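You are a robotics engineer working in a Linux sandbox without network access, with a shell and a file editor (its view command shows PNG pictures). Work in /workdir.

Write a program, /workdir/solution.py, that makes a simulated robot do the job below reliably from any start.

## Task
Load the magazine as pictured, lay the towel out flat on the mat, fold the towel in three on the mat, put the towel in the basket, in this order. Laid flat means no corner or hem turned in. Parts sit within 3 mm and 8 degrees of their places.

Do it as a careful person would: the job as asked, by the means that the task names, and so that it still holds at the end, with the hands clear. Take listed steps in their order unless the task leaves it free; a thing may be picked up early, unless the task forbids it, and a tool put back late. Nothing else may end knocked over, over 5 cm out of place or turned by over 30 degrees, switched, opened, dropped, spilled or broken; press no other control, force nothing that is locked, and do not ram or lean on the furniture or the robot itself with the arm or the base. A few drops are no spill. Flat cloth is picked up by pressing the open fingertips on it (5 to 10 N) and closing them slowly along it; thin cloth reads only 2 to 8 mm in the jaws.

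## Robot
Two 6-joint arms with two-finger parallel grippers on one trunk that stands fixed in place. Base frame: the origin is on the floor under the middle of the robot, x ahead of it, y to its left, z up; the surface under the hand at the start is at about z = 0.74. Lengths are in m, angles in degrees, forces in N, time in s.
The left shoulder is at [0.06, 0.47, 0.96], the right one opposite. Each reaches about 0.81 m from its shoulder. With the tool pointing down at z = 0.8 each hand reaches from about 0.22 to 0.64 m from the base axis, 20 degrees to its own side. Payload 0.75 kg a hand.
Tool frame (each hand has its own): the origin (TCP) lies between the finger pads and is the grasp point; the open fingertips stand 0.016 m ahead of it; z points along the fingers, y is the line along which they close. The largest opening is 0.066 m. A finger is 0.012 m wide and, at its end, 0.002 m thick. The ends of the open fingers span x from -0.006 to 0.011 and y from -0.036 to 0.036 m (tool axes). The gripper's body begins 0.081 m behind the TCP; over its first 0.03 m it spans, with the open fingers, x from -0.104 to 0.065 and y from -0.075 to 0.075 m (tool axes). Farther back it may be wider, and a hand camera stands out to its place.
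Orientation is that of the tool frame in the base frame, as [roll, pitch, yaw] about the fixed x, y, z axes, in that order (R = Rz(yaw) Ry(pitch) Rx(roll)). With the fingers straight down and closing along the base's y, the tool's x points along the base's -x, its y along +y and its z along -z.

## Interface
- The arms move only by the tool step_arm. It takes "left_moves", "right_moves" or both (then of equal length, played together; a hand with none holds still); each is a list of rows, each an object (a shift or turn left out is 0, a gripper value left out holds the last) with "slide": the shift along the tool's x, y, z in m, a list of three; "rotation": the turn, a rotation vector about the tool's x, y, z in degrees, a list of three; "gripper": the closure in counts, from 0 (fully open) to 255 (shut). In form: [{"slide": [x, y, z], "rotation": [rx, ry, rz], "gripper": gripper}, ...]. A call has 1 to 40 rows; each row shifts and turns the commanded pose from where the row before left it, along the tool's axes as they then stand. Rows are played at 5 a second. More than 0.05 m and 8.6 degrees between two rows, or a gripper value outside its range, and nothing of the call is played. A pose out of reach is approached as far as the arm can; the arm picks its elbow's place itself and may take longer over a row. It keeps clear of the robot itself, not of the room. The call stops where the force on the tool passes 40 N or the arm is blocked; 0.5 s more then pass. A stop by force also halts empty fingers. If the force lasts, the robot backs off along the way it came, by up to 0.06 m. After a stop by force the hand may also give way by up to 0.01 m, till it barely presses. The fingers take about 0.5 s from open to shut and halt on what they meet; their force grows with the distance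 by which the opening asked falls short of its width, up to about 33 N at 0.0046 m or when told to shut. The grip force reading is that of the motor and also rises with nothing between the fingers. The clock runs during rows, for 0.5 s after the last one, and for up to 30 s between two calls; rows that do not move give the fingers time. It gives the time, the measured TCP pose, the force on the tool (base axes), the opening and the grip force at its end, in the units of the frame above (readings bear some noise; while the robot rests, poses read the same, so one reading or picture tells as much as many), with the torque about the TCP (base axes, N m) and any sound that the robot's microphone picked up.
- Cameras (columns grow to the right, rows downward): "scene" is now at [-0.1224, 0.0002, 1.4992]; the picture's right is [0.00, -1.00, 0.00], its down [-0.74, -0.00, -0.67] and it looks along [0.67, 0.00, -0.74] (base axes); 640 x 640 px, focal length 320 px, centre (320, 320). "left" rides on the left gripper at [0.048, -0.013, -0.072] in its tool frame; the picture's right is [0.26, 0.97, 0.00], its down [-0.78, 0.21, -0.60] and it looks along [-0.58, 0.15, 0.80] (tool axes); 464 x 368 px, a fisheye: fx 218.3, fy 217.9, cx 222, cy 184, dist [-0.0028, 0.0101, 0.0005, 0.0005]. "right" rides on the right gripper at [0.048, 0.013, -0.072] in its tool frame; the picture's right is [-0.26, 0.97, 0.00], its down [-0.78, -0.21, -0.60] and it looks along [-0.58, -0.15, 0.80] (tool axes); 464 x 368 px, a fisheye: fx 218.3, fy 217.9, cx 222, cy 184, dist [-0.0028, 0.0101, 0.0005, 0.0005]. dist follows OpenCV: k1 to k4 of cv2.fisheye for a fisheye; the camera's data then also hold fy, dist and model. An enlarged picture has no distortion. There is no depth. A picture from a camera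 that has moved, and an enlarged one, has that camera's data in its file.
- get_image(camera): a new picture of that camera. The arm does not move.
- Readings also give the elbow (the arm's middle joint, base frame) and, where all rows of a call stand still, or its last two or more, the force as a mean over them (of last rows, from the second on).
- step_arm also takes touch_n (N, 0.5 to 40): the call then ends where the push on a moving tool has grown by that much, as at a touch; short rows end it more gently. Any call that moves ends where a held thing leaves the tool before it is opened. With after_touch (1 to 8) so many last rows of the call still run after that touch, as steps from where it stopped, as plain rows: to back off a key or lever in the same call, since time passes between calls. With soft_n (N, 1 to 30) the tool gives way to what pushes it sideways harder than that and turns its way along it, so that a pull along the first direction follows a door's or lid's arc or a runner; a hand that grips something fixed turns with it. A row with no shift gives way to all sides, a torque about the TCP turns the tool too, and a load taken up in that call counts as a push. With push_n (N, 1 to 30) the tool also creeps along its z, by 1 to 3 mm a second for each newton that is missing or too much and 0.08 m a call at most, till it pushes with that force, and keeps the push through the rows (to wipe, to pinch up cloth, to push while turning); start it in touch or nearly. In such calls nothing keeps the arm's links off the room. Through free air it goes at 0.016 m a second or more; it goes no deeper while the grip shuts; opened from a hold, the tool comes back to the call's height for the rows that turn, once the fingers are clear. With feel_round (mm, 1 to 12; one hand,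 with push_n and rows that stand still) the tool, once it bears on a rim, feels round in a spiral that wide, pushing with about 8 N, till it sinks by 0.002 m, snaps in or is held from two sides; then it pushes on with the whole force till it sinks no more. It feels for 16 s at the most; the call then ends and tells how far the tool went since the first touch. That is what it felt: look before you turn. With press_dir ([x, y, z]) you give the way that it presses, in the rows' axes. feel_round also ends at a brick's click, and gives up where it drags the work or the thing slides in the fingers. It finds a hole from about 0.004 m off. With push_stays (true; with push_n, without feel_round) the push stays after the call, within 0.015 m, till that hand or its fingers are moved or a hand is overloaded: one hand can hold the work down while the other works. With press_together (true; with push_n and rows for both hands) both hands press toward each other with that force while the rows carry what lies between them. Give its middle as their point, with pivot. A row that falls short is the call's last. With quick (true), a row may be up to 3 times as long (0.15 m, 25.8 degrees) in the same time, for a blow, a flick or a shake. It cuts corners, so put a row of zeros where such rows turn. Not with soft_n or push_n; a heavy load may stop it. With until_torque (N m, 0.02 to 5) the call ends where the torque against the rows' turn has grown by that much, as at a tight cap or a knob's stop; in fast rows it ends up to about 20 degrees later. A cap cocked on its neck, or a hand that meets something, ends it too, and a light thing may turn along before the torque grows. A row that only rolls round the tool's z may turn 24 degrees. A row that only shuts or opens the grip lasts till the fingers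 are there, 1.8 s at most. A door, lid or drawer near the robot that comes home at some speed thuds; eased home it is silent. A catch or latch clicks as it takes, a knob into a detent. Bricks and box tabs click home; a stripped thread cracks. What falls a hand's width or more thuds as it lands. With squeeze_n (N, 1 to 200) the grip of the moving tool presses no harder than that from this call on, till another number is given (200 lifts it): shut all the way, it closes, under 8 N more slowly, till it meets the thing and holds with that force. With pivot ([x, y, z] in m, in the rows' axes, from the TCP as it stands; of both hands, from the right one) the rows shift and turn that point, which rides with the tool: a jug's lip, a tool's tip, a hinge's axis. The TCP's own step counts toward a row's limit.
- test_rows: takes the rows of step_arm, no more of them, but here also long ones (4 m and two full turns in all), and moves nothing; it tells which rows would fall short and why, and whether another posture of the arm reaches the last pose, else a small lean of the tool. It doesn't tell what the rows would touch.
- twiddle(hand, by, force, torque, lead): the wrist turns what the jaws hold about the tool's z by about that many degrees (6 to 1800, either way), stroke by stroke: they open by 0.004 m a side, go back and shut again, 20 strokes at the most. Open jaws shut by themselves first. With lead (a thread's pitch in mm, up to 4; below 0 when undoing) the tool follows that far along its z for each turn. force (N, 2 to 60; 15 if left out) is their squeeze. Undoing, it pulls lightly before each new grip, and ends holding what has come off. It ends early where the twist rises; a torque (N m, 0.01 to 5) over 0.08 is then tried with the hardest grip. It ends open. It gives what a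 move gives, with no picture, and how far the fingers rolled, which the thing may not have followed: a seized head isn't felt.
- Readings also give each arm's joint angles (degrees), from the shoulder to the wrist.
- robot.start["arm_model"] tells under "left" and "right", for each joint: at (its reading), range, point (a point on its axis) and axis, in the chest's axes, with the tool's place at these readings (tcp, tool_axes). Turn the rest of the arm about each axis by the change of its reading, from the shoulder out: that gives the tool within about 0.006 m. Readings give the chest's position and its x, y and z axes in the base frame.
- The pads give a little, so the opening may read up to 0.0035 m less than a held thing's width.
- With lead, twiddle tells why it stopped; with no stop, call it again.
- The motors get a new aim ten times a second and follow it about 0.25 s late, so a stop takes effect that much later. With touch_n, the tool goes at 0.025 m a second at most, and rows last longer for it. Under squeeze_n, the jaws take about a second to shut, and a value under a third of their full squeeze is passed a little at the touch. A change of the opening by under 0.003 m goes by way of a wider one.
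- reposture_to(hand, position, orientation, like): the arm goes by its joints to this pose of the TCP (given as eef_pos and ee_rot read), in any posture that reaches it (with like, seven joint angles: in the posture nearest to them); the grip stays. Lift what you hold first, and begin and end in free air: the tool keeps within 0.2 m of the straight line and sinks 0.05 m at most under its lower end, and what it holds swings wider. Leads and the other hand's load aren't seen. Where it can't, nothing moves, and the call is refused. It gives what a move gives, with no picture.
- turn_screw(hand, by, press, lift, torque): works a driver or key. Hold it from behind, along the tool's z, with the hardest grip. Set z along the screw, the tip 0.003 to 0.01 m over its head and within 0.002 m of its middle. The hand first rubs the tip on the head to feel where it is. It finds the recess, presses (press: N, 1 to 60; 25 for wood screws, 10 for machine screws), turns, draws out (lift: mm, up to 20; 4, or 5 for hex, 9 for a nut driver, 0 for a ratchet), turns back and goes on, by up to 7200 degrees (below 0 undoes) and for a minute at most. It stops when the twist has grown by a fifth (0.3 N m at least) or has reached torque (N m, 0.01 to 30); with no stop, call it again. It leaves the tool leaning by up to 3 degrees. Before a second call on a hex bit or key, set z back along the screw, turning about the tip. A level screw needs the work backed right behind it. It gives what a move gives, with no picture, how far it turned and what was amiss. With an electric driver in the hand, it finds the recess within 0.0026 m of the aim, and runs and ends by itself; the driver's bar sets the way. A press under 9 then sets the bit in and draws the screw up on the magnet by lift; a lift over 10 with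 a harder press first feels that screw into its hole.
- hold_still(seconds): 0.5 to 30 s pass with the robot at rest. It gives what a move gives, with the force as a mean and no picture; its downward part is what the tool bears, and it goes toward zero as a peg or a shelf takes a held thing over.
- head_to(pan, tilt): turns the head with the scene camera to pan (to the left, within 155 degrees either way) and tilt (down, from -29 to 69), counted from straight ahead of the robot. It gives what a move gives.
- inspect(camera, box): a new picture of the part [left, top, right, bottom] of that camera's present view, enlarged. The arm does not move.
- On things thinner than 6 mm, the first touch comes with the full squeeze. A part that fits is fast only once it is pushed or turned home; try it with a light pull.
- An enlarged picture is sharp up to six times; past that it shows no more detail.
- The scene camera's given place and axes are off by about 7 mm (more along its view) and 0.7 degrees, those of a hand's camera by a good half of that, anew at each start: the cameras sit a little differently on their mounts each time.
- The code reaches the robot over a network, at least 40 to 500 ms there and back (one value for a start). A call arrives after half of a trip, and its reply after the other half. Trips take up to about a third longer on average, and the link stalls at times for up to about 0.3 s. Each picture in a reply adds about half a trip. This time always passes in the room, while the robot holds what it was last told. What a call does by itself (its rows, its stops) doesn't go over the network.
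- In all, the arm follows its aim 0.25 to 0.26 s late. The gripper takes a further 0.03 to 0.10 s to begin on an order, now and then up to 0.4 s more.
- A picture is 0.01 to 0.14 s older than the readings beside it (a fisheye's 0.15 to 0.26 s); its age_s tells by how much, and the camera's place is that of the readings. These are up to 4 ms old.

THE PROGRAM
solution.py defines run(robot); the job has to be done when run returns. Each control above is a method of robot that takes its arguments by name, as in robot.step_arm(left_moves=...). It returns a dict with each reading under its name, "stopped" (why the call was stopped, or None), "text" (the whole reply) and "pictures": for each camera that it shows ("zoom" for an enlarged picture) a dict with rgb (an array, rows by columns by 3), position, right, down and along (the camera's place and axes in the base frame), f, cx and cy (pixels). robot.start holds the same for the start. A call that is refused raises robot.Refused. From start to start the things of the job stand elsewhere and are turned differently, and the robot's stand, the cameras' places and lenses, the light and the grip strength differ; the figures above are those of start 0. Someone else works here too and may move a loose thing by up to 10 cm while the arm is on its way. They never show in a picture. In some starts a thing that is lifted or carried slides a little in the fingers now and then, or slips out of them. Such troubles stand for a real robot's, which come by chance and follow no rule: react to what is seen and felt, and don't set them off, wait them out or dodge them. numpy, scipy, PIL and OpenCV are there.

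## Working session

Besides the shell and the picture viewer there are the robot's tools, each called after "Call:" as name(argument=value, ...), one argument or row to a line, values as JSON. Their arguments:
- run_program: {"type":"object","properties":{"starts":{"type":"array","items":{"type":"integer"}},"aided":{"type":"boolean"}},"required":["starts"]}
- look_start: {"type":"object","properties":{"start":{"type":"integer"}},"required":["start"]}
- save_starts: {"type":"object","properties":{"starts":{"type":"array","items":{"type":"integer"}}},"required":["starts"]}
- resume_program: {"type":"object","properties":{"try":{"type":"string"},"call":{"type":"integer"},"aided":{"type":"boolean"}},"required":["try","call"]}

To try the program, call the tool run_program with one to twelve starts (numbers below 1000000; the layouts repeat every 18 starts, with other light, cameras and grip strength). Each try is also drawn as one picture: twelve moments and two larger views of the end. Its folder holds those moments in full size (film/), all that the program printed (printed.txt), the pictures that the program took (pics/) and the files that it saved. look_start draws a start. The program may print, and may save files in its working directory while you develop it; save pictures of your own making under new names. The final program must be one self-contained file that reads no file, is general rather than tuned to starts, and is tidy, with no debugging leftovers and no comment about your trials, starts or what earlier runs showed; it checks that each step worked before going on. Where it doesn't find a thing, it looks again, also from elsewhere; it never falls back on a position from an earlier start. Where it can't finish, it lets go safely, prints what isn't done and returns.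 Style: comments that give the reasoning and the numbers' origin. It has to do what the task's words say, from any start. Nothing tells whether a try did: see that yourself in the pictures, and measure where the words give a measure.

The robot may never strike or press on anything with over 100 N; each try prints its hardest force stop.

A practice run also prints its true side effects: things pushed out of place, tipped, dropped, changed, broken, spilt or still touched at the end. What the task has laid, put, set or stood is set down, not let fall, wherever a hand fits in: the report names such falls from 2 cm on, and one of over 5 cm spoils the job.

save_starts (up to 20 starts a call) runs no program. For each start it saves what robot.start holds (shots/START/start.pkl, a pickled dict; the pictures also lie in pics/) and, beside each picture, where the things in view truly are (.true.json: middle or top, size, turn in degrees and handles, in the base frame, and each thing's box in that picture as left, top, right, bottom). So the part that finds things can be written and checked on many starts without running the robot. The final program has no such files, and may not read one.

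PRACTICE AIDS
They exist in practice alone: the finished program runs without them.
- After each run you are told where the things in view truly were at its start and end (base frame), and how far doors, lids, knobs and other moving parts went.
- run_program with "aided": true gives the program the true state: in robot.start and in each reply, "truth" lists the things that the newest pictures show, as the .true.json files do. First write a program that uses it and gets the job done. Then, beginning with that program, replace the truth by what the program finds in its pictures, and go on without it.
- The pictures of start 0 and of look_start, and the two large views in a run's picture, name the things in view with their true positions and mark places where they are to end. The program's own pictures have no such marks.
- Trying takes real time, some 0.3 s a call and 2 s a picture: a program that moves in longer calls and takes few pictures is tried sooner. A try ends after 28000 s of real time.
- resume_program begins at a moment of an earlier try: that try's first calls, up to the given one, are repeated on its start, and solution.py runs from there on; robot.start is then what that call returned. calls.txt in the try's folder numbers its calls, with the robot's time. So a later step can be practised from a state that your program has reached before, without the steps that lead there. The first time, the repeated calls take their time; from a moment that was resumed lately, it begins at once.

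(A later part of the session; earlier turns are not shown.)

```bash
cd /workdir && ls && cat build.sh && cat src/a_geometry.py
```

```text
build.sh
dev
dv.py
fits.pkl
lib.py
m.png
m0.png
m1.png
m2.png
mont.py
pics
plot.py
runs
shots
solution.py
src
start0
t1.py
t2.py
t3.py
t4.py
#!/bin/bash
# usage: build.sh experiment.py   (dev build)
cd /workdir; cat src/[a-y]_*.py > lib.py; cat lib.py dev/hooks.py "$@" > solution.py; python3 -c "import ast;ast.parse(open('solution.py').read())"
import cv2
import numpy as np
from scipy import ndimage
from scipy.optimize import least_squares
from scipy.spatial.transform import Rotation

# ----------------------------------------------------------------------------
# Geometry and cameras
# ----------------------------------------------------------------------------

TABLE_Z = 0.740                 # the task gives the working surface's height
MAT_Z = TABLE_Z + 0.004         # the mat is a 4 mm sheet ...
MAT_SIDE = 0.36                 # ... and square, which makes it the calibration target
UP = np.array([0.0, 0.0, 1.0])
DOWN = np.diag([-1.0, 1.0, -1.0])   # fingers straight down, closing along the base's y


class Trouble(Exception):
    """A step could not be done or did not work."""


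class OutOfReach(Trouble):
    """The arm has no posture for a pose."""


def norm(v, axis=-1):
    return np.linalg.norm(v, axis=axis)


def unit(v):
    v = np.asarray(v, float)
    return v / np.maximum(norm(v), 1e-12)[..., None]


def at_height(p, z):
    return np.array([p[0], p[1], z])


def heading(v):
    """Direction of a vector on the table, in degrees."""
    return np.degrees(np.arctan2(v[1], v[0]))


def direction(angle):
    return np.array([np.cos(np.radians(angle)), np.sin(np.radians(angle)), 0.0])


def wrap(angle, period=360):
    return (angle + period / 2) % period - period / 2


def turn(vector):
    """Rotation matrix of a rotation vector in radians."""
    return cv2.Rodrigues(np.asarray(vector, float))[0]


def turn_vector(R):
    return Rotation.from_matrix(R).as_rotvec()


def rot_y(a):
    c, s = np.cos(a), np.sin(a)
    return np.array([[c, 0, s], [0, 1, 0], [-s, 0, c]])


def rot_z(a):
    c, s = np.cos(a), np.sin(a)
    return np.array([[c, -s, 0], [s, c, 0], [0, 0, 1]])


def pointing(yaw, lean=0.0):
    """Tool axes with level jaws: the hand's camera looks towards `yaw`, and the
    fingers lean from straight down towards that side by `lean` (degrees)."""
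    return rot_z(np.radians(yaw)) @ rot_y(np.radians(-lean)) @ DOWN


def sample(image, pixels):
    """Bilinear samples of an image at any array of (column, row); 0 outside."""
    flat = pixels.reshape(-1, 2).astype(np.float32)
    count = len(flat)
    grid = np.vstack([flat, np.zeros((1024 - count % 1024, 2), np.float32)]).reshape(-1, 1024, 2)
    out = cv2.remap(image, grid, None, cv2.INTER_LINEAR)
    return out.reshape(-1, *image.shape[2:])[:count].reshape(*pixels.shape[:-1], *image.shape[2:])


def blur(image, sigma):
    return cv2.GaussianBlur(image.astype(np.float32), (0, 0), sigma)


def disc(radius):
    return cv2.getStructuringElement(cv2.MORPH_ELLIPSE, (2 * radius + 1, 2 * radius + 1))


def outlines(mask):
    found = cv2.findContours(mask.astype(np.uint8), cv2.RETR_EXTERNAL, cv2.CHAIN_APPROX_NONE)[0]
    return [c[:, 0] for c in sorted(found, key=cv2.contourArea, reverse=True)]


def robust(residuals):
    """Residuals whose squares sum to the Cauchy loss, so that outliers count little."""
    return np.sign(residuals) * np.sqrt(np.log1p(residuals ** 2))


class View:
    """A picture with its camera: place p, axes R (columns: right, down, along) and lens."""

    def __init__(self, picture):
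        self.rgb = np.asarray(picture["rgb"], np.uint8)
        self.p = np.array(picture["position"], float)
        u, _, vt = np.linalg.svd(np.array([picture[k] for k in ("right", "down", "along")], float).T)
        self.R = u @ vt
        self.f = np.array([picture["f"], picture.get("fy", picture["f"])], float)
        # The given centre counts from the picture's corner, arrays from the first pixel's middle.
        self.c = np.array([picture["cx"], picture["cy"]], float) - 0.5
        self.dist = picture["dist"] if picture.get("model") == "fisheye" else None

    def _stretch(self, angle):
        k, s = self.dist, angle * angle
        return 1 + s * (k[0] + s * (k[1] + s * (k[2] + s * k[3])))

    def project(self, points):
        q = (np.asarray(points, float) - self.p) @ self.R
        if self.dist is None:
            return self.c + self.f * q[..., :2] / np.maximum(q[..., 2:], 1e-4)
        r = np.maximum(norm(q[..., :2]), 1e-9)
        angle = np.arctan2(r, q[..., 2])
        return self.c + self.f * q[..., :2] * (angle * self._stretch(angle) / r)[..., None]

    def bearings(self, pixels):
        """Unit rays through pixels, in the camera's own axes."""
        m = (np.asarray(pixels, float) - self.c) / self.f
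        if self.dist is None:
            return unit(np.concatenate([m, np.ones_like(m[..., :1])], -1))
        r = np.maximum(norm(m), 1e-9)
        angle = r
        for _ in range(6):
            angle = r / self._stretch(angle)
        return np.concatenate([m * (np.sin(angle) / r)[..., None], np.cos(angle)[..., None]], -1)

    def rays(self, pixels):
        return self.bearings(pixels) @ self.R.T

    def on_plane(self, pixels, z):
        """Where the rays through pixels meet the level plane at height z."""
        d = self.rays(pixels)
        return self.p + d * ((z - self.p[2]) / d[..., 2])[..., None]

    def inside(self, pixels, margin=0):
        size = np.array(self.rgb.shape[1::-1])
        return np.all((pixels >= margin) & (pixels <= size - 1 - margin), axis=-1)


class Plan:
    """A square grid on a level plane, for redrawing a picture as seen from above."""

    def __init__(self, centre, half, cell):
        self.cell = cell
        self.size = int(round(2 * half / cell)) + 1
        self.origin = np.array([centre[0] - half, centre[1] - half])

    def points(self, cells, z):
        cells = np.asarray(cells, float)
        return np.concatenate([self.origin + cells * self.cell, np.full_like(cells[..., :1], z)], -1)

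    def cells(self, points):
        return (np.asarray(points, float)[..., :2] - self.origin) / self.cell

    def grid(self, z):
        return self.points(np.dstack(np.meshgrid(np.arange(self.size), np.arange(self.size))), z)

    def draw(self, view, z, image=None):
        pixels = view.project(self.grid(z)).astype(np.float32)
        return cv2.remap(view.rgb if image is None else image, pixels, None, cv2.INTER_LINEAR)


class Rectangle:
    """A level rectangle: its middle, the heading of its first side and both side lengths."""

    def __init__(self, centre, yaw, size):
        self.centre, self.yaw, self.size = np.array(centre, float), yaw, np.array(size, float)
        self.axes = np.array([direction(yaw), direction(yaw + 90)])

    def point(self, local):
        return self.centre + np.asarray(local, float) @ self.axes

    def local(self, points):
        return (np.asarray(points, float) - self.centre) @ self.axes.T

    def corners(self):
        return self.point(np.array([[1, 1], [1, -1], [-1, -1], [-1, 1]]) * self.size / 2)

    def outside(self, points):
        """How far points lie outside the rectangle; below 0 inside."""
        return np.max(np.abs(self.local(points)) - self.size / 2, axis=-1)
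```

```bash
cd /workdir && cat src/b_arm.py
```

```text
# ----------------------------------------------------------------------------
# The arms
# ----------------------------------------------------------------------------

# All poses below are those of the point between the finger ends. In the tool's axes the
# ends stand 0.016 ahead of the TCP and span x from -0.006 to 0.011 (robot's data).
FINGER_END = np.array([0.0025, 0.0, 0.016])
MAX_OPENING = 0.066
ROW_TIME = 0.2
# Servo stiffness in N m/rad: the slope of the torque readings over a joint's lag.
STIFFNESS = np.array([100.0, 105.0, 150.0, 25.0, 30.0, 8.0])


class Arm:
    """Kinematics of one arm, and the errors that lie between its readings and its true pose.

    Joint angles are in radians and signed alike for both arms, so that the tool's axes are
    Rz(a0) Ry(a1 + a2) Rz(a3) Ry(a4) Rz(a5).
    """

    def __init__(self, name, start):
        model = start["arm_model"][name]
        used = [0, 1, 3, 4, 5, 6]           # the model's third joint is a fixed dummy
        self.name, self.side = name, 1 if name == "left" else -1
        self.signs = np.array([-self.side, 1, 1, -self.side, 1, -self.side])
        self.limits = np.sort(np.radians(np.array(model["range"])[used]) * self.signs[:, None], axis=1)
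        shoulder, elbow, wrist = (np.array(model["point"][j]) for j in (1, 3, 5))
        self.shoulder = shoulder + start["chest position"]
        self.upper, self.fore = norm(elbow - shoulder), norm(wrist - elbow)
        self.hand = norm(np.array(model["tcp"]) - wrist)
        # The upper arm is cranked: it leans further than the shoulder's angle says.
        forward = direction(self.signs[0] * model["at"][0])
        self.crank = (np.arctan2((elbow - shoulder) @ forward, (elbow - shoulder)[2])
                      - np.radians(model["at"][1]))
        # Stay 12 degrees short of the stretched elbow, where small errors have no answer.
        self.limits[2, 0] = self.crank + np.radians(12)
        self.offsets = np.zeros(6)          # true minus read joint angles
        self.shift = np.zeros(3)            # the shoulder's error in the mat's frame
        self.mount = np.zeros(6)            # the camera's error on its mount (shift, turn)
        self.read(start)
        self.command = self.chain(self.joints)[:2]      # the pose that the rows build on
        self.goal = self.joints + self.offsets          # the true joints last aimed for
        self.drift = np.zeros(6)            # the way each joint last moved, -1 to 1

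    def read(self, reply):
        coarse = np.radians(np.delete(reply[self.name + "_joint angles"], 2)) * self.signs
        R = Rotation.from_euler("xyz", reply[self.name + "_ee_rot"], degrees=True).as_matrix()
        self.tcp = np.array(reply[self.name + "_eef_pos"], float), R
        # The pose is read more finely than the joints: one least-squares step carries that over.
        p, R_coarse, axes, points = self.chain(coarse)
        jacobian = np.vstack([np.cross(axes, p - points).T / 1e-4, axes.T / 1e-3, np.eye(6) / 1e-3])
        error = np.r_[(self.tcp[0] - p) / 1e-4, turn_vector(R @ R_coarse.T) / 1e-3, np.zeros(6)]
        self.joints = coarse + np.linalg.lstsq(jacobian, error, rcond=None)[0]
        self.opening = reply[self.name + "_grip_width"]
        self.force = np.array(reply[self.name + "_contact_force"], float)

    def chain(self, a):
        """TCP, tool axes, and each joint's axis with a point on it."""
        waist = rot_z(a[0])
        fore = waist @ rot_y(a[1] + a[2])
        rolled = fore @ rot_z(a[3])
        R = rolled @ rot_y(a[4]) @ rot_z(a[5])
        elbow = self.shoulder + self.upper * (waist @ rot_y(a[1] + self.crank))[:, 2]
        wrist = elbow + self.fore * fore[:, 2]
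        axes = np.array([UP, waist[:, 1], waist[:, 1], fore[:, 2], rolled[:, 1], R[:, 2]])
        points = np.array([self.shoulder, self.shoulder, elbow, wrist, wrist, wrist])
        return wrist + self.hand * R[:, 2], R, axes, points

    def pose_of(self, true_joints):
        p, R = self.chain(true_joints)[:2]
        return p + self.shift + R @ FINGER_END, R

    def pose(self):
        """Where the finger ends truly are."""
        return self.pose_of(self.joints + self.offsets)

    def aim(self):
        """Where the finger ends were last sent."""
        return self.pose_of(self.goal)

    def solve(self, p, R, near=None):
        """True joints for a pose. The wrist's posture is the one nearest to `near`;
        without it, the unflipped one."""
        reach = np.asarray(p, float) - R @ FINGER_END - self.hand * R[:, 2] - self.shift - self.shoulder
        cosine = (reach @ reach - self.upper ** 2 - self.fore ** 2) / (2 * self.upper * self.fore)
        if abs(cosine) >= 1:
            raise OutOfReach("the %s arm is too short" % self.name)
        bend = np.arccos(cosine)
        lean = (np.arctan2(norm(reach[:2]), reach[2])
                - np.arctan2(self.fore * np.sin(bend), self.upper + self.fore * cosine))
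        waist = np.arctan2(reach[1], reach[0])
        W = (rot_z(waist) @ rot_y(lean + bend)).T @ R
        a = np.array([waist, lean - self.crank, bend + self.crank, np.arctan2(W[1, 2], W[0, 2]),
                      np.arccos(np.clip(W[2, 2], -1, 1)), np.arctan2(W[2, 1], -W[2, 0])])
        if near is not None:
            flipped = a * [1, 1, 1, 1, -1, 1] + [0, 0, 0, np.pi, 0, np.pi]
            a = min((near + wrap(b - near, 2 * np.pi) for b in (a, flipped)), key=lambda b: norm(b - near))
        # Four degrees are kept free for the friction allowance.
        margin = np.radians([4, 4, 0, 4, 4, 4])
        if np.any(a - self.offsets < self.limits[:, 0] + margin) or np.any(a - self.offsets > self.limits[:, 1] - margin):
            raise OutOfReach("a joint of the %s arm is at its end" % self.name)
        return a

    def reaches(self, p, R):
        try:
            self.solve(p, R)
        except OutOfReach:
            return False
        return True

    def lag(self, a, drift):
        """Command minus resting angle for joints that have moved the way `drift` says.

        Gear friction grows with the load, so the band of the shoulder and elbow depends on the
        weight's lever (link masses estimated from the arm's size). Fitted to slow sweeps.
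        """
        p, R, axes, points = self.chain(a)
        weights = [(0.8, (points[1] + points[2]) / 2), (0.7, (points[2] + points[3]) / 2), (0.9, p - 0.13 * R[:, 2])]
        shoulder, elbow = (sum(9.81 * m * (axes[j] @ np.cross(points[j] - c, UP)) for m, c in weights[j - 1:])
                           for j in (1, 2))
        middle = [0, -0.22 * shoulder, -0.08 * elbow, 0, 0, 0]
        band = [0.1, 0.18 * abs(shoulder), 0.45, 0.2, 0.2, 0.15]
        return np.radians(middle + drift * band)

    def command_for(self, true_joints, drift, push):
        """The TCP command that brings the arm to these joints and pushes with `push` (N) there."""
        p, R, axes, points = self.chain(true_joints)
        torque = np.cross(axes, p + R @ FINGER_END - points) @ push
        a = true_joints - self.offsets + self.lag(true_joints, drift) + torque / STIFFNESS
        a[2] = max(a[2], self.crank + np.radians(9))
        return self.chain(a)[:2]

    def place_camera(self, p, R, joints, errors=None):
        """A hand camera's true place and axes from those that were read at `joints`."""
        offsets, shift, mount = errors or (self.offsets, self.shift, self.mount)
        (p0, R0), (p1, R1) = self.chain(joints)[:2], self.chain(joints + offsets)[:2]
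        change = R1 @ R0.T
        return p1 + shift + change @ (p + R @ mount[:3] - p0), change @ R @ turn(mount[3:])


def rows_between(start, end, count):
    """`count` equal rows that carry the commanded pose from `start` to `end`."""
    (p0, R), (p1, R1) = start, end
    spin = turn_vector(R.T @ R1) / count
    rows = []
    for _ in range(count):
        rows.append({"slide": (R.T @ (p1 - p0) / count).tolist(), "rotation": np.degrees(spin).tolist()})
        R = R @ turn(spin)
    return rows


def closure(opening):
    """Gripper counts for an opening in metres."""
    return int(np.clip(round(255 * (1 - opening / MAX_OPENING)), 0, 255))


class Rig:
    """The robot, moved and seen in true coordinates."""

    def __init__(self, robot):
        self.robot = robot
        self.left, self.right = Arm("left", robot.start), Arm("right", robot.start)
        self.arms = (self.left, self.right)
        self.scene = None                   # the latest whole picture of the head's camera
        self.head_fix = np.zeros(3), np.eye(3)
        self.reply = robot.start

    def take(self, reply):
        self.reply = reply
        for arm in self.arms:
            arm.read(reply)
        return reply

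    # --- motion ---

    def anchor(self, arm):
        """Make the commanded pose known again, by sending the arm to where it is."""
        joints = arm.joints + arm.offsets
        p, R = arm.command_for(joints, np.zeros(6), np.zeros(3))
        self.take(self.robot.reposture_to(
            hand=arm.name, position=p.tolist(),
            orientation=Rotation.from_matrix(R).as_euler("xyz", degrees=True).tolist(),
            like=np.insert(np.degrees(arm.joints * arm.signs), 2, 0).tolist()))
        arm.command, arm.goal, arm.drift = (p, R), joints, np.zeros(6)

    def leg(self, arm, start, end, count, swing):
        """True joints along one leg: a straight line, or with `swing` even turns of the joints."""
        shares = np.arange(1, count + 1) / count
        if swing:
            return [start + share * (arm.solve(*end) - start) for share in shares]
        p0, R0 = arm.pose_of(start)
        spin = turn_vector(R0.T @ end[1])
        path = [start]
        for share in shares:
            path.append(arm.solve(p0 + share * (end[0] - p0), R0 @ turn(share * spin), path[-1]))
        return path[1:]

    def move(self, paths, speed=0.2, swing=False, opening=None, push=None, rest=0, **options):
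        """Take arms through their waypoints (p, R) in step; returns why it stopped, or None.

        `opening` is set at the start, `push` (N, base axes) is built up on the last leg, and
        `rest` rows stand still at the end.
        """
        tracks = {arm: [arm.goal] for arm in paths}
        for index in range(len(next(iter(paths.values())))):
            ends = {arm: (np.asarray(path[index][0], float), path[index][1]) for arm, path in paths.items()}
            count = 1
            for arm, end in ends.items():
                start = tracks[arm][-1]
                sweep = np.abs(self.leg(arm, start, end, 1 if swing else 6, swing)[-1] - start).max()
                # 7 degrees a row keep every joint within its speed.
                count = max(count, norm(end[0] - arm.pose_of(start)[0]) / (speed * ROW_TIME), np.degrees(sweep) / 7)
            count = int(np.ceil(count))
            for arm, end in ends.items():
                tracks[arm] += self.leg(arm, tracks[arm][-1], end, count, swing)
        steps = len(next(iter(tracks.values()))) - 1
        shares = np.clip((np.arange(1, steps + 1) - steps + count) / count, 0, 1)
        pushes = shares[:, None] * (np.zeros(3) if push is None else np.asarray(push, float))
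        openings = [opening] + [None] * (steps - 1)
        return self.play({arm: track[1:] for arm, track in tracks.items()}, pushes, openings, rest, **options)

    def go(self, arm, p, R=None, **options):
        return self.move({arm: [(p, arm.aim()[1] if R is None else R)]}, **options)

    def play(self, tracks, pushes, openings, rest, **options):
        """Turn joint tracks into rows, with an allowance for each joint's friction, and play them."""
        rows = {arm: [] for arm in tracks}
        states = {arm: [] for arm in tracks}            # after each row: command, goal, drift
        now = {arm: (arm.command, arm.goal, arm.drift) for arm in tracks}
        for index, (push, opening) in enumerate(zip(pushes, openings)):
            following, parts = {}, 1
            for arm, track in tracks.items():
                command, goal, drift = now[arm]
                # A joint counts as having turned round after a quarter of a degree.
                drift = np.clip(drift + np.degrees(track[index] - goal) / 0.125, -1, 1)
                target = arm.command_for(track[index], drift, push)
                following[arm] = target, track[index], drift
                parts = max(parts, norm(target[0] - command[0]) / 0.049,
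                            np.degrees(norm(turn_vector(command[1].T @ target[1]))) / 8.4)
            parts = int(np.ceil(parts))
            for arm in tracks:
                new = rows_between(now[arm][0], following[arm][0], parts)
                if opening is not None:
                    new[0]["gripper"] = closure(opening[arm] if isinstance(opening, dict) else opening)
                rows[arm] += new
                states[arm] += [following[arm]] * parts
            now = following
        for arm in tracks:
            rows[arm] += [{"slide": [0.0, 0.0, 0.0]}] * rest
        total = len(next(iter(rows.values())))
        size = int(np.ceil(total / np.ceil(total / 40)))
        for first in range(0, total, size):
            reply = self.take(self.robot.step_arm(
                **{arm.name + "_moves": rows[arm][first:first + size] for arm in tracks}, **options))
            short = [text for key, text in reply.items() if "short" in key]
            if reply["stopped"] or short:
                for arm in tracks:
                    arm.command, arm.goal, arm.drift = arm.tcp, arm.joints + arm.offsets, np.zeros(6)
                    self.anchor(arm)
                return reply["stopped"] or short[0]
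        for arm in tracks:
            arm.command, arm.goal, arm.drift = now[arm]
        return None

    def grip(self, arms, opening, rows=1, push=None, rest=2, **options):
        """Change the opening evenly over some rows while the arms hold their aim."""
        starts = {arm: arm.opening for arm in arms}
        openings = [{arm: starts[arm] + (opening - starts[arm]) * (k + 1) / rows for arm in arms} for k in range(rows)]
        pushes = np.tile(np.zeros(3) if push is None else push, (rows, 1))
        return self.play({arm: [arm.goal] * rows for arm in arms}, pushes, openings, rest, **options)

    # --- pictures ---

    def _correct(self, view, arm):
        if arm is None:
            view.p, view.R = view.p + self.head_fix[0], self.head_fix[1] @ view.R
        else:
            view.raw = view.p, view.R, arm.joints
            view.p, view.R = arm.place_camera(*view.raw)
        return view

    def look(self, arm=None):
        """A whole picture from a hand's camera, or without an arm from the head's."""
        name = arm.name if arm else "scene"
        view = self._correct(View(self.robot.get_image(camera=name)["pictures"][name]), arm)
        if arm is None:
            self.scene = view
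        return view

    def enlarge(self, box, arm=None):
        reply = self.robot.inspect(camera=arm.name if arm else "scene", box=[int(round(b)) for b in box])
        return self._correct(View(reply["pictures"]["zoom"]), arm)

    def look_at(self, points):
        """The head's enlarged picture of the smallest square that shows all these points."""
        pixels = self.scene.project(points)
        low, high = pixels.min(0), pixels.max(0)
        width = self.scene.rgb.shape[1]
        half = min((high - low).max() / 2, width / 2)
        centre = np.clip((low + high) / 2, half, width - half)
        return self.enlarge([*(centre - half), *(centre + half)])

    def look_over(self, centre, half):
        """The head's enlarged picture of a level square."""
        return self.look_at(Rectangle(centre, 0, [2 * half, 2 * half]).corners())
```

```bash
cd /workdir && cat src/c_calibration.py; cat dev/hooks.py; cat dev/e6.py; cat dv.py; cat mont.py
```

```text
# ----------------------------------------------------------------------------
# Calibration on the mat
# ----------------------------------------------------------------------------

def mat_region(view, seeds):
    """Pixels of the mat's colour that hang together with the seed points, or None."""
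    image = blur(view.rgb, 0.8)
    pixels = view.project(seeds)
    pixels = pixels[view.inside(pixels, 2)]
    r, g, b = sample(image, pixels).T
    greenish = (g > 1.03 * r) & (g > 0.88 * b) & (g > 60)
    if greenish.sum() < 5:
        return None
    # Colours are compared with the seeds' in logarithms, which cancels light and colour cast.
    ratio = np.log(image + 4) - np.log(np.median(sample(image, pixels[greenish]), axis=0) + 4)
    light = ratio.mean(2)
    alike = (np.abs(light) < 0.25) & (norm(ratio - light[..., None]) < 0.06)
    count, labels = cv2.connectedComponents(cv2.morphologyEx(alike.astype(np.uint8), cv2.MORPH_OPEN, disc(1)))
    hits = np.bincount(labels[tuple(np.round(pixels).astype(int).T[::-1])], minlength=count)
    hits[0] = 0
    return np.isin(labels, np.flatnonzero(hits >= max(3, 0.1 * hits.max()))) if hits.max() >= 3 else None


def mat_edge_bearings(view, mat):
    """Rays to the places where the mat borders on the table, to a fraction of a pixel."""
    steps = np.linspace(-0.13, 0.13, 9)
    region = mat_region(view, mat.point([[a, b] for a in steps for b in steps]))
    if region is None:
        return np.zeros((0, 3))
    pixels = np.vstack(outlines(region)).astype(float)
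    soft = blur(region, 2)
    outward = -unit(sample(np.dstack([cv2.Sobel(soft, -1, 1, 0), cv2.Sobel(soft, -1, 0, 1)]), pixels))
    along = np.arange(-4, 6.01, 0.25)
    profile = sample(blur(view.rgb, 0.8), pixels[:, None] + along[:, None] * outward[:, None])
    inner, outer = profile[:, :5].mean(1), profile[:, -5:].mean(1)
    # The table is a darker grey; black fingers or the red towel only hide the edge.
    table = (outer[:, 1] > 0.3 * inner[:, 1]) & (outer[:, 1] < 0.85 * inner[:, 1]) & (outer[:, 0] < 1.25 * outer[:, 1])
    slope = profile[:, :-2, 1] - profile[:, 2:, 1]
    weight = np.maximum(slope - 0.5 * slope.max(1, keepdims=True), 0) ** 2
    offset = weight @ along[1:-1] / (weight.sum(1) + 1e-9)
    return view.bearings((pixels + offset[:, None] * outward)[table][::3])


def off_the_sides(bearings, p, R, mat):
    """Angle of each ray from each of the mat's four sides, for a camera at p, R."""
    corners = mat.corners() - p
    return bearings @ R.T @ unit(np.cross(corners, np.roll(corners, -1, 0))).T


def fit_camera_to_mat(view, mat):
    """The camera pose that lays the seen edges on the mat's sides: (p, R, rays, their sides)."""
    bearings = mat_edge_bearings(view, mat)
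    if len(bearings) < 40:
        return None

    def misses(x):
        return off_the_sides(bearings, view.p + x[:3], turn(x[3:]) @ view.R, mat) * view.f[0]

    x, every = np.zeros(6), np.arange(len(bearings))
    for tolerance in (20, 10, 5, 2, 1, 0.5):            # pixels
        sides = np.abs(misses(x)).argmin(1)
        x = least_squares(lambda x: np.r_[0.5 * robust(misses(x)[every, sides] / tolerance), x[:3] / 0.02, x[3:] / 0.07],
                          x, method="lm").x
    good = np.abs(misses(x)[every, sides]) < 0.8
    if good.mean() < 0.6 or np.sum(np.bincount(sides[good], minlength=4) >= 8) < 3:
        return None
    return view.p + x[:3], turn(x[3:]) @ view.R, bearings[good], sides[good]


def find_mat(view):
    """The mat in a picture of the head's camera, as a rectangle, or None."""
    plan = Plan([0.55, 0.0], 0.55, 0.005)
    top = blur(plan.draw(view, MAT_Z), 1) + 4
    r, g, b = np.moveaxis(top, 2, 0)
    # The mat is the largest patch that is both greener and lighter than the table, and plain.
    green = np.clip(np.log(g * g / (r * b)), -0.3, 0.3) + 0.3 * np.log(np.minimum(g, 150))
    rough = np.minimum(np.abs(cv2.Laplacian(np.log(g), -1)), 0.1)
    side = int(0.3 / plan.cell)
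    score = cv2.blur(green - 5 * rough, (side, side), borderType=cv2.BORDER_CONSTANT)
    centre = plan.points(cv2.minMaxLoc(score)[3], MAT_Z)
    steps = np.linspace(-0.1, 0.1, 7)
    region = mat_region(view, centre + [[a, b, 0] for a in steps for b in steps])
    if region is None:
        return None
    middle, size, yaw = cv2.minAreaRect(view.on_plane(outlines(region)[0], MAT_Z)[:, :2].astype(np.float32))
    if np.abs(np.array(size) - MAT_SIDE).max() > 0.04:
        return None
    return Rectangle(at_height(middle, MAT_Z), wrap(yaw, 90), [MAT_SIDE, MAT_SIDE])


def calibrate_head(rig):
    """Find the mat and correct the head's camera so that it shows a level square of the
    right size. From here on the mat defines the coordinates."""
    for pan, tilt in ((0, 52), (-8, 46), (8, 58)):
        rig.take(rig.robot.head_to(pan=pan, tilt=tilt))
        mat = find_mat(rig.look())
        if mat is None:
            continue
        view = rig.look_over(mat.centre, 0.22)
        fit = fit_camera_to_mat(view, mat)
        if fit is not None:
            rig.head_fix = fit[0] - view.p, fit[1] @ view.R.T
            rig.look()
            return mat
    raise Trouble("the mat was not found")


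def finger_end_bearings(view, arm):
    """Rays to the short near edge of each finger's end, seen dark against the mat, with the
    edges' places in the tool's axes. The end is 12 mm wide and 2 mm thick (robot's data)."""
    green = blur(view.rgb[..., 1], 0.7)
    threshold = (np.percentile(green, 80) + np.percentile(green, 10)) / 2
    fine = cv2.resize(green, None, fx=4, fy=4, interpolation=cv2.INTER_CUBIC)
    pixels = (np.vstack(outlines(fine < threshold)) + 0.5) / 4 - 0.5
    tcp, R = arm.tcp
    eye, rays = R.T @ (view.raw[0] - tcp), view.bearings(pixels) @ (R.T @ view.raw[1]).T
    points = eye + rays * ((FINGER_END[2] - eye[2]) / rays[:, 2])[:, None]
    found = []
    for sign in (-1, 1):
        edge = FINGER_END + [0.0058, sign * (arm.opening / 2 + 0.001), 0]
        near = np.flatnonzero((np.abs(points[:, 1] - edge[1]) < 0.012) & (np.abs(points[:, 0] - edge[0]) < 0.02))
        if len(near) == 0:
            return []
        top = near[points[near, 0] > points[near, 0].max() - 0.0004]
        if np.ptp(points[top, 1]) > 0.004:
            return []
        middle = [points[top, 0].mean(), (points[top, 1].min() + points[top, 1].max()) / 2, FINGER_END[2]]
        found.append((unit(view.raw[1].T @ R @ (middle - eye)), view.raw[1].T @ (tcp + R @ edge - view.raw[0])))
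    return found


def calibrate_arm(rig, arm, mat):
    """Fit the joints' offsets and the camera's mount to views of the mat and of the fingers."""
    s = arm.side
    sightings, fingers = [], []

    def sight():
        view = rig.look(arm)
        fit = fit_camera_to_mat(view, mat)
        if fit is not None:
            sightings.append((view.raw, fit[2], fit[3]))

    def misses(x):
        errors = x[:6], x[6:9], x[9:]
        parts = [off_the_sides(rays, *arm.place_camera(*raw, errors), mat)[np.arange(len(rays)), sides] * 218
                 for raw, rays, sides in sightings]
        return parts, [(unit(turn(x[12:]).T @ (edge - x[9:12])) - ray) * 218 for ray, edge in fingers]

    def solve():
        # The priors are the sizes of the errors that the robot's data give.
        spread = np.r_[np.radians([2, 1.5, 1.5, 4, 4, 4]), 0.008, 0.008, 0.002, [0.005] * 3, [0.008] * 3]
        x = np.r_[arm.offsets, arm.shift, arm.mount]
        for tolerance in (5, 0.5):
            def residuals(x):
                edges, ends = misses(x)
                return np.concatenate([0.5 * robust(e / tolerance) for e in edges] + [e / 0.1 for e in ends] + [x / spread])
            x = least_squares(residuals, x, method="lm").x
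        arm.goal = arm.goal + x[:6] - arm.offsets
        arm.offsets, arm.shift, arm.mount = x[:6], x[6:9], x[9:]
        return np.median(np.abs(np.concatenate(misses(x)[0])))

    # Stations on the robot's side of the mat, well above the table and short of the card.
    # They spread over reach, height and the turn of the wrist: (x, y from the mat, z, yaw, lean, roll).
    near = min(mat.centre[0] - 0.10, 0.42)
    stations = [(near - 0.04, 0.08, 0.87, -10, 0, 0), (near, 0.05, 0.97, 20, 5, 12), (0.27, 0.32, 0.98, -75, 0, -10),
                (near + 0.03, 0.3, 0.92, -85, 8, 0), (0.24, 0.1, 0.9, -15, 25, -12), (near - 0.03, 0.14, 1.02, -50, -12, 10),
                (near, 0.12, 0.89, -110, 0, 0), (0.3, 0.2, 1.05, -30, 10, 0), (near - 0.02, 0.1, 0.94, 40, 0, 0)]
    for x, y, z, yaw, lean, roll in stations:
        p = np.array([x, mat.centre[1] + s * y, z])
        R = pointing(s * yaw, lean) @ turn([np.radians(s * roll), 0, 0])
        while not arm.reaches(p + 0.02 * unit(at_height(p - arm.shoulder, 0)), R) and norm((p - arm.shoulder)[:2]) > 0.3:
            p -= 0.02 * unit(at_height(p - arm.shoulder, 0))
        if not arm.reaches(p, R):
            continue
        rig.go(arm, p, R, swing=True, speed=0.25, opening=0.05, rest=2)
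        sight()
        if len(fingers) < 4:
            fingers += finger_end_bearings(rig.enlarge([120, 60, 324, 264], arm), arm)
        if len(sightings) >= 7 and len(fingers) >= 2:
            break
    if len(sightings) < 4 or len(fingers) < 2 or solve() > 0.6:
        raise Trouble("the %s arm could not be calibrated" % arm.name)


def park(rig, *arms, **options):
    """Raise arms to the side, where they hide nothing of the table from the head."""
    rig.move({arm: [([0.22, arm.side * 0.57, 1.08], pointing(0))] for arm in arms}, swing=True, speed=0.25, **options)


def calibrate(rig):
    for arm in rig.arms:
        rig.anchor(arm)
    park(rig, *rig.arms)
    mat = calibrate_head(rig)
    for arm in rig.arms:
        calibrate_arm(rig, arm, mat)
        park(rig, arm)
    return mat

# ---- development hooks (not part of the final program) ----
import pickle, time, base64, zlib
np.set_printoptions(precision=4,suppress=True,linewidth=170)
_N=[0]; LAGS=[]
def _wrap():
    c0=Rig._correct
    def corr(self,view,arm):
        v=c0(self,view,arm); _N[0]+=1
        d={k:x for k,x in v.__dict__.items()}; d['rgb']=cv2.imencode('.png',v.rgb[...,::-1])[1]
        d['cam']=arm.name if arm else 'scene'; d['poses']={a.name:a.pose() for a in self.arms}; d['open']={a.name:a.opening for a in self.arms}
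        import traceback; d['who']=[f.name for f in traceback.extract_stack()[-7:-1]]
        d['t']=self.reply['time_s']; d['truth']=getattr(self,'truth',None); v.n=_N[0]
        pickle.dump(d,open('v%03d.pkl'%_N[0],'wb')); return v
    Rig._correct=corr
    t0=Rig.take
    def take(self,r):
        if 'truth' in r: self.truth=r['truth']
        odd={k:x for k,x in r.items() if not k.startswith(('left_','right_','chest','head','time','left joints','right joints','text','truth','pictures')) and x}
        if odd: print('  [%.0f]'%r['time_s'],str(odd)[:300])
        return t0(self,r)
    Rig.take=take
    p0=Rig.play
    def play(self,tracks,pushes,openings,rest,**o):
        g={a:a.goal for a in tracks}
        out=p0(self,tracks,pushes,openings,rest,**o)
        if out is None and not np.any(pushes[-1]):
            for a in tracks:
                last=tracks[a][-1]-(tracks[a][-2] if len(tracks[a])>1 else g[a])
                LAGS.append((a.name,a.goal.copy(),a.drift.copy(),a.lag(a.goal,a.drift)+a.goal-a.offsets-a.joints,last,rest,a.goal-g[a]))
        return out
    Rig.play=play
_wrap()
def dump_state(rig,mat):
    pickle.dump(dict(head=rig.head_fix,mat=(mat.centre,mat.yaw),arms={a.name:(a.offsets,a.shift,a.mount) for a in rig.arms}),open('state.pkl','wb'))
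def show(rig,arm,tag=''):
    p,R=arm.pose(); q,Q=arm.aim()
    print('  [%.0f]'%rig.reply['time_s'],tag,arm.name,p.round(4),'err',((p-q)*1e3).round(1),np.degrees(turn_vector(R@Q.T)).round(1),'F',arm.force,'w',arm.opening)
def truth(rig,name):
    return [t for t in rig.truth if t['name']==name]
def run(robot):
    t0=time.time()
    try: main(robot)
    finally:
        pickle.dump(LAGS,open('lags.pkl','wb')); print('wall',round(time.time()-t0))
def main(robot):
    rig=Rig(robot); mat=calibrate(rig); dump_state(rig,mat)
    print('mat',mat.centre,mat.yaw,rig.head_fix[0])
    for a in rig.arms: print(np.degrees(a.offsets).round(2),(a.shift*1e3).round(1),(a.mount[:3]*1e3).round(1),np.degrees(a.mount[3:]).round(2))
    L,Rr=rig.arms
    mag=mat.centre+[0.065,0.27,0.02]
    rig.look_over(mat.centre+[-0.02,0.42,0],0.27); rig.look_over(mag,0.09)
    for yaw,d in ((-90,(0,-0.05)),(-135,(-0.04,-0.04)),(0,(0.02,0))):
        p=at_height(mag[:2]+d,0.85)
        if yaw==0: p[0]=min(p[0],0.47)
        if not L.reaches(p,pointing(yaw)): continue
        rig.go(L,p+[0,0,0.06],pointing(yaw),swing=True); rig.go(L,p,rest=1,speed=0.08); show(rig,L)
        rig.look(L); rig.enlarge([100,20,344,264],L); rig.look_at([p+[0,0.13,0.2],p-[0,0.13,0.05]])
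        rig.go(L,p+[0,0,0.06])
    park(rig,L)
    # towel: take the top of the heap
    t=truth(rig,'towel') or [x for x in robot.start['truth'] if x['name']=='towel']
    tm=np.array([x for x in robot.start['truth'] if x['name']=='mat'][0]['top'])
    c=np.array(t[0]['centre'])+mat.centre-tm
    rig.go(Rr,at_height(c,0.87),pointing(0),swing=True,opening=0.06); rig.look(Rr)
    rig.go(Rr,at_height(c,0.748),speed=0.06); show(rig,Rr)
    rig.grip([Rr],0,rows=6); show(rig,Rr); rig.look(Rr)
    rig.go(Rr,at_height(c,0.95),speed=0.1); show(rig,Rr); rig.look_over(at_height(c,0.85),0.2)
    H=np.array([0.36,-0.15,1.2])
    for yaw,lean in((45,30),(0,15),(100,15)):
        rig.go(Rr,H,pointing(yaw,lean),speed=0.12,rest=5); show(rig,Rr); rig.look_at([H+[0,0.2,0.03],H-[0,0.2,0.45]])
        print(truth(rig,'towel'))
from lib import *
import pickle,glob
np.set_printoptions(precision=4,suppress=True,linewidth=170)
def load(f):
    d=pickle.load(open(f,'rb')); v=View.__new__(View); v.__dict__.update(d); v.rgb=cv2.imdecode(d['rgb'],1)[...,::-1].copy(); v.file=f; return v
def views(run,who=None,cam=None):
    out=[]
    for f in sorted(glob.glob(f'runs/{run}/v[0-9]*.pkl')):
        d=pickle.load(open(f,'rb'))
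        if (who is None or who in d['who']) and (cam is None or d['cam']==cam): out.append(load(f))
    return out
def sheet(ims,out='m.png',cols=4,w=450,labels=None):
    T=[]
    for k,i in enumerate(ims):
        lab=labels[k] if labels else ''
        if isinstance(i,View): lab=lab or i.file[5:-4].replace('start','s')+' %.0fs'%i.t; i=i.rgb
        if i.ndim==2: i=np.dstack([np.clip(i*(255 if i.max()<=1 else 1),0,255).astype(np.uint8)]*3)
        i=cv2.resize(i,(w,int(i.shape[0]*w/i.shape[1])),interpolation=cv2.INTER_AREA if w<i.shape[1] else cv2.INTER_CUBIC); i=np.ascontiguousarray(i)
        cv2.putText(i,lab,(3,13),0,0.45,(255,255,0),1,cv2.LINE_AA); T.append(i)
    h=max(i.shape[0] for i in T); W=np.zeros((h*((len(T)+cols-1)//cols),w*cols,3),np.uint8)
    for k,i in enumerate(T): W[k//cols*h:k//cols*h+i.shape[0],k%cols*w:k%cols*w+w]=i
    cv2.imwrite(out,W[...,::-1])
import sys
from PIL import Image, ImageDraw
def mont(files,out,cols=3,w=600):
    ims=[Image.open(f).convert('RGB') for f in files]
    ims=[i.resize((w,int(i.height*w/i.width)),Image.LANCZOS) for i in ims]
    h=max(i.height for i in ims); rows=(len(ims)+cols-1)//cols
    W=Image.new('RGB',(cols*w,rows*h))
    for k,i in enumerate(ims):
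        ImageDraw.Draw(i).text((3,3),'/'.join(files[k].split('/')[-3:]).replace('/pics',''),fill=(255,255,0))
        W.paste(i,(k%cols*w,k//cols*h))
    W.save(out)
if __name__=='__main__':
    mont(sys.argv[4:],sys.argv[1],int(sys.argv[2]),int(sys.argv[3]))
```

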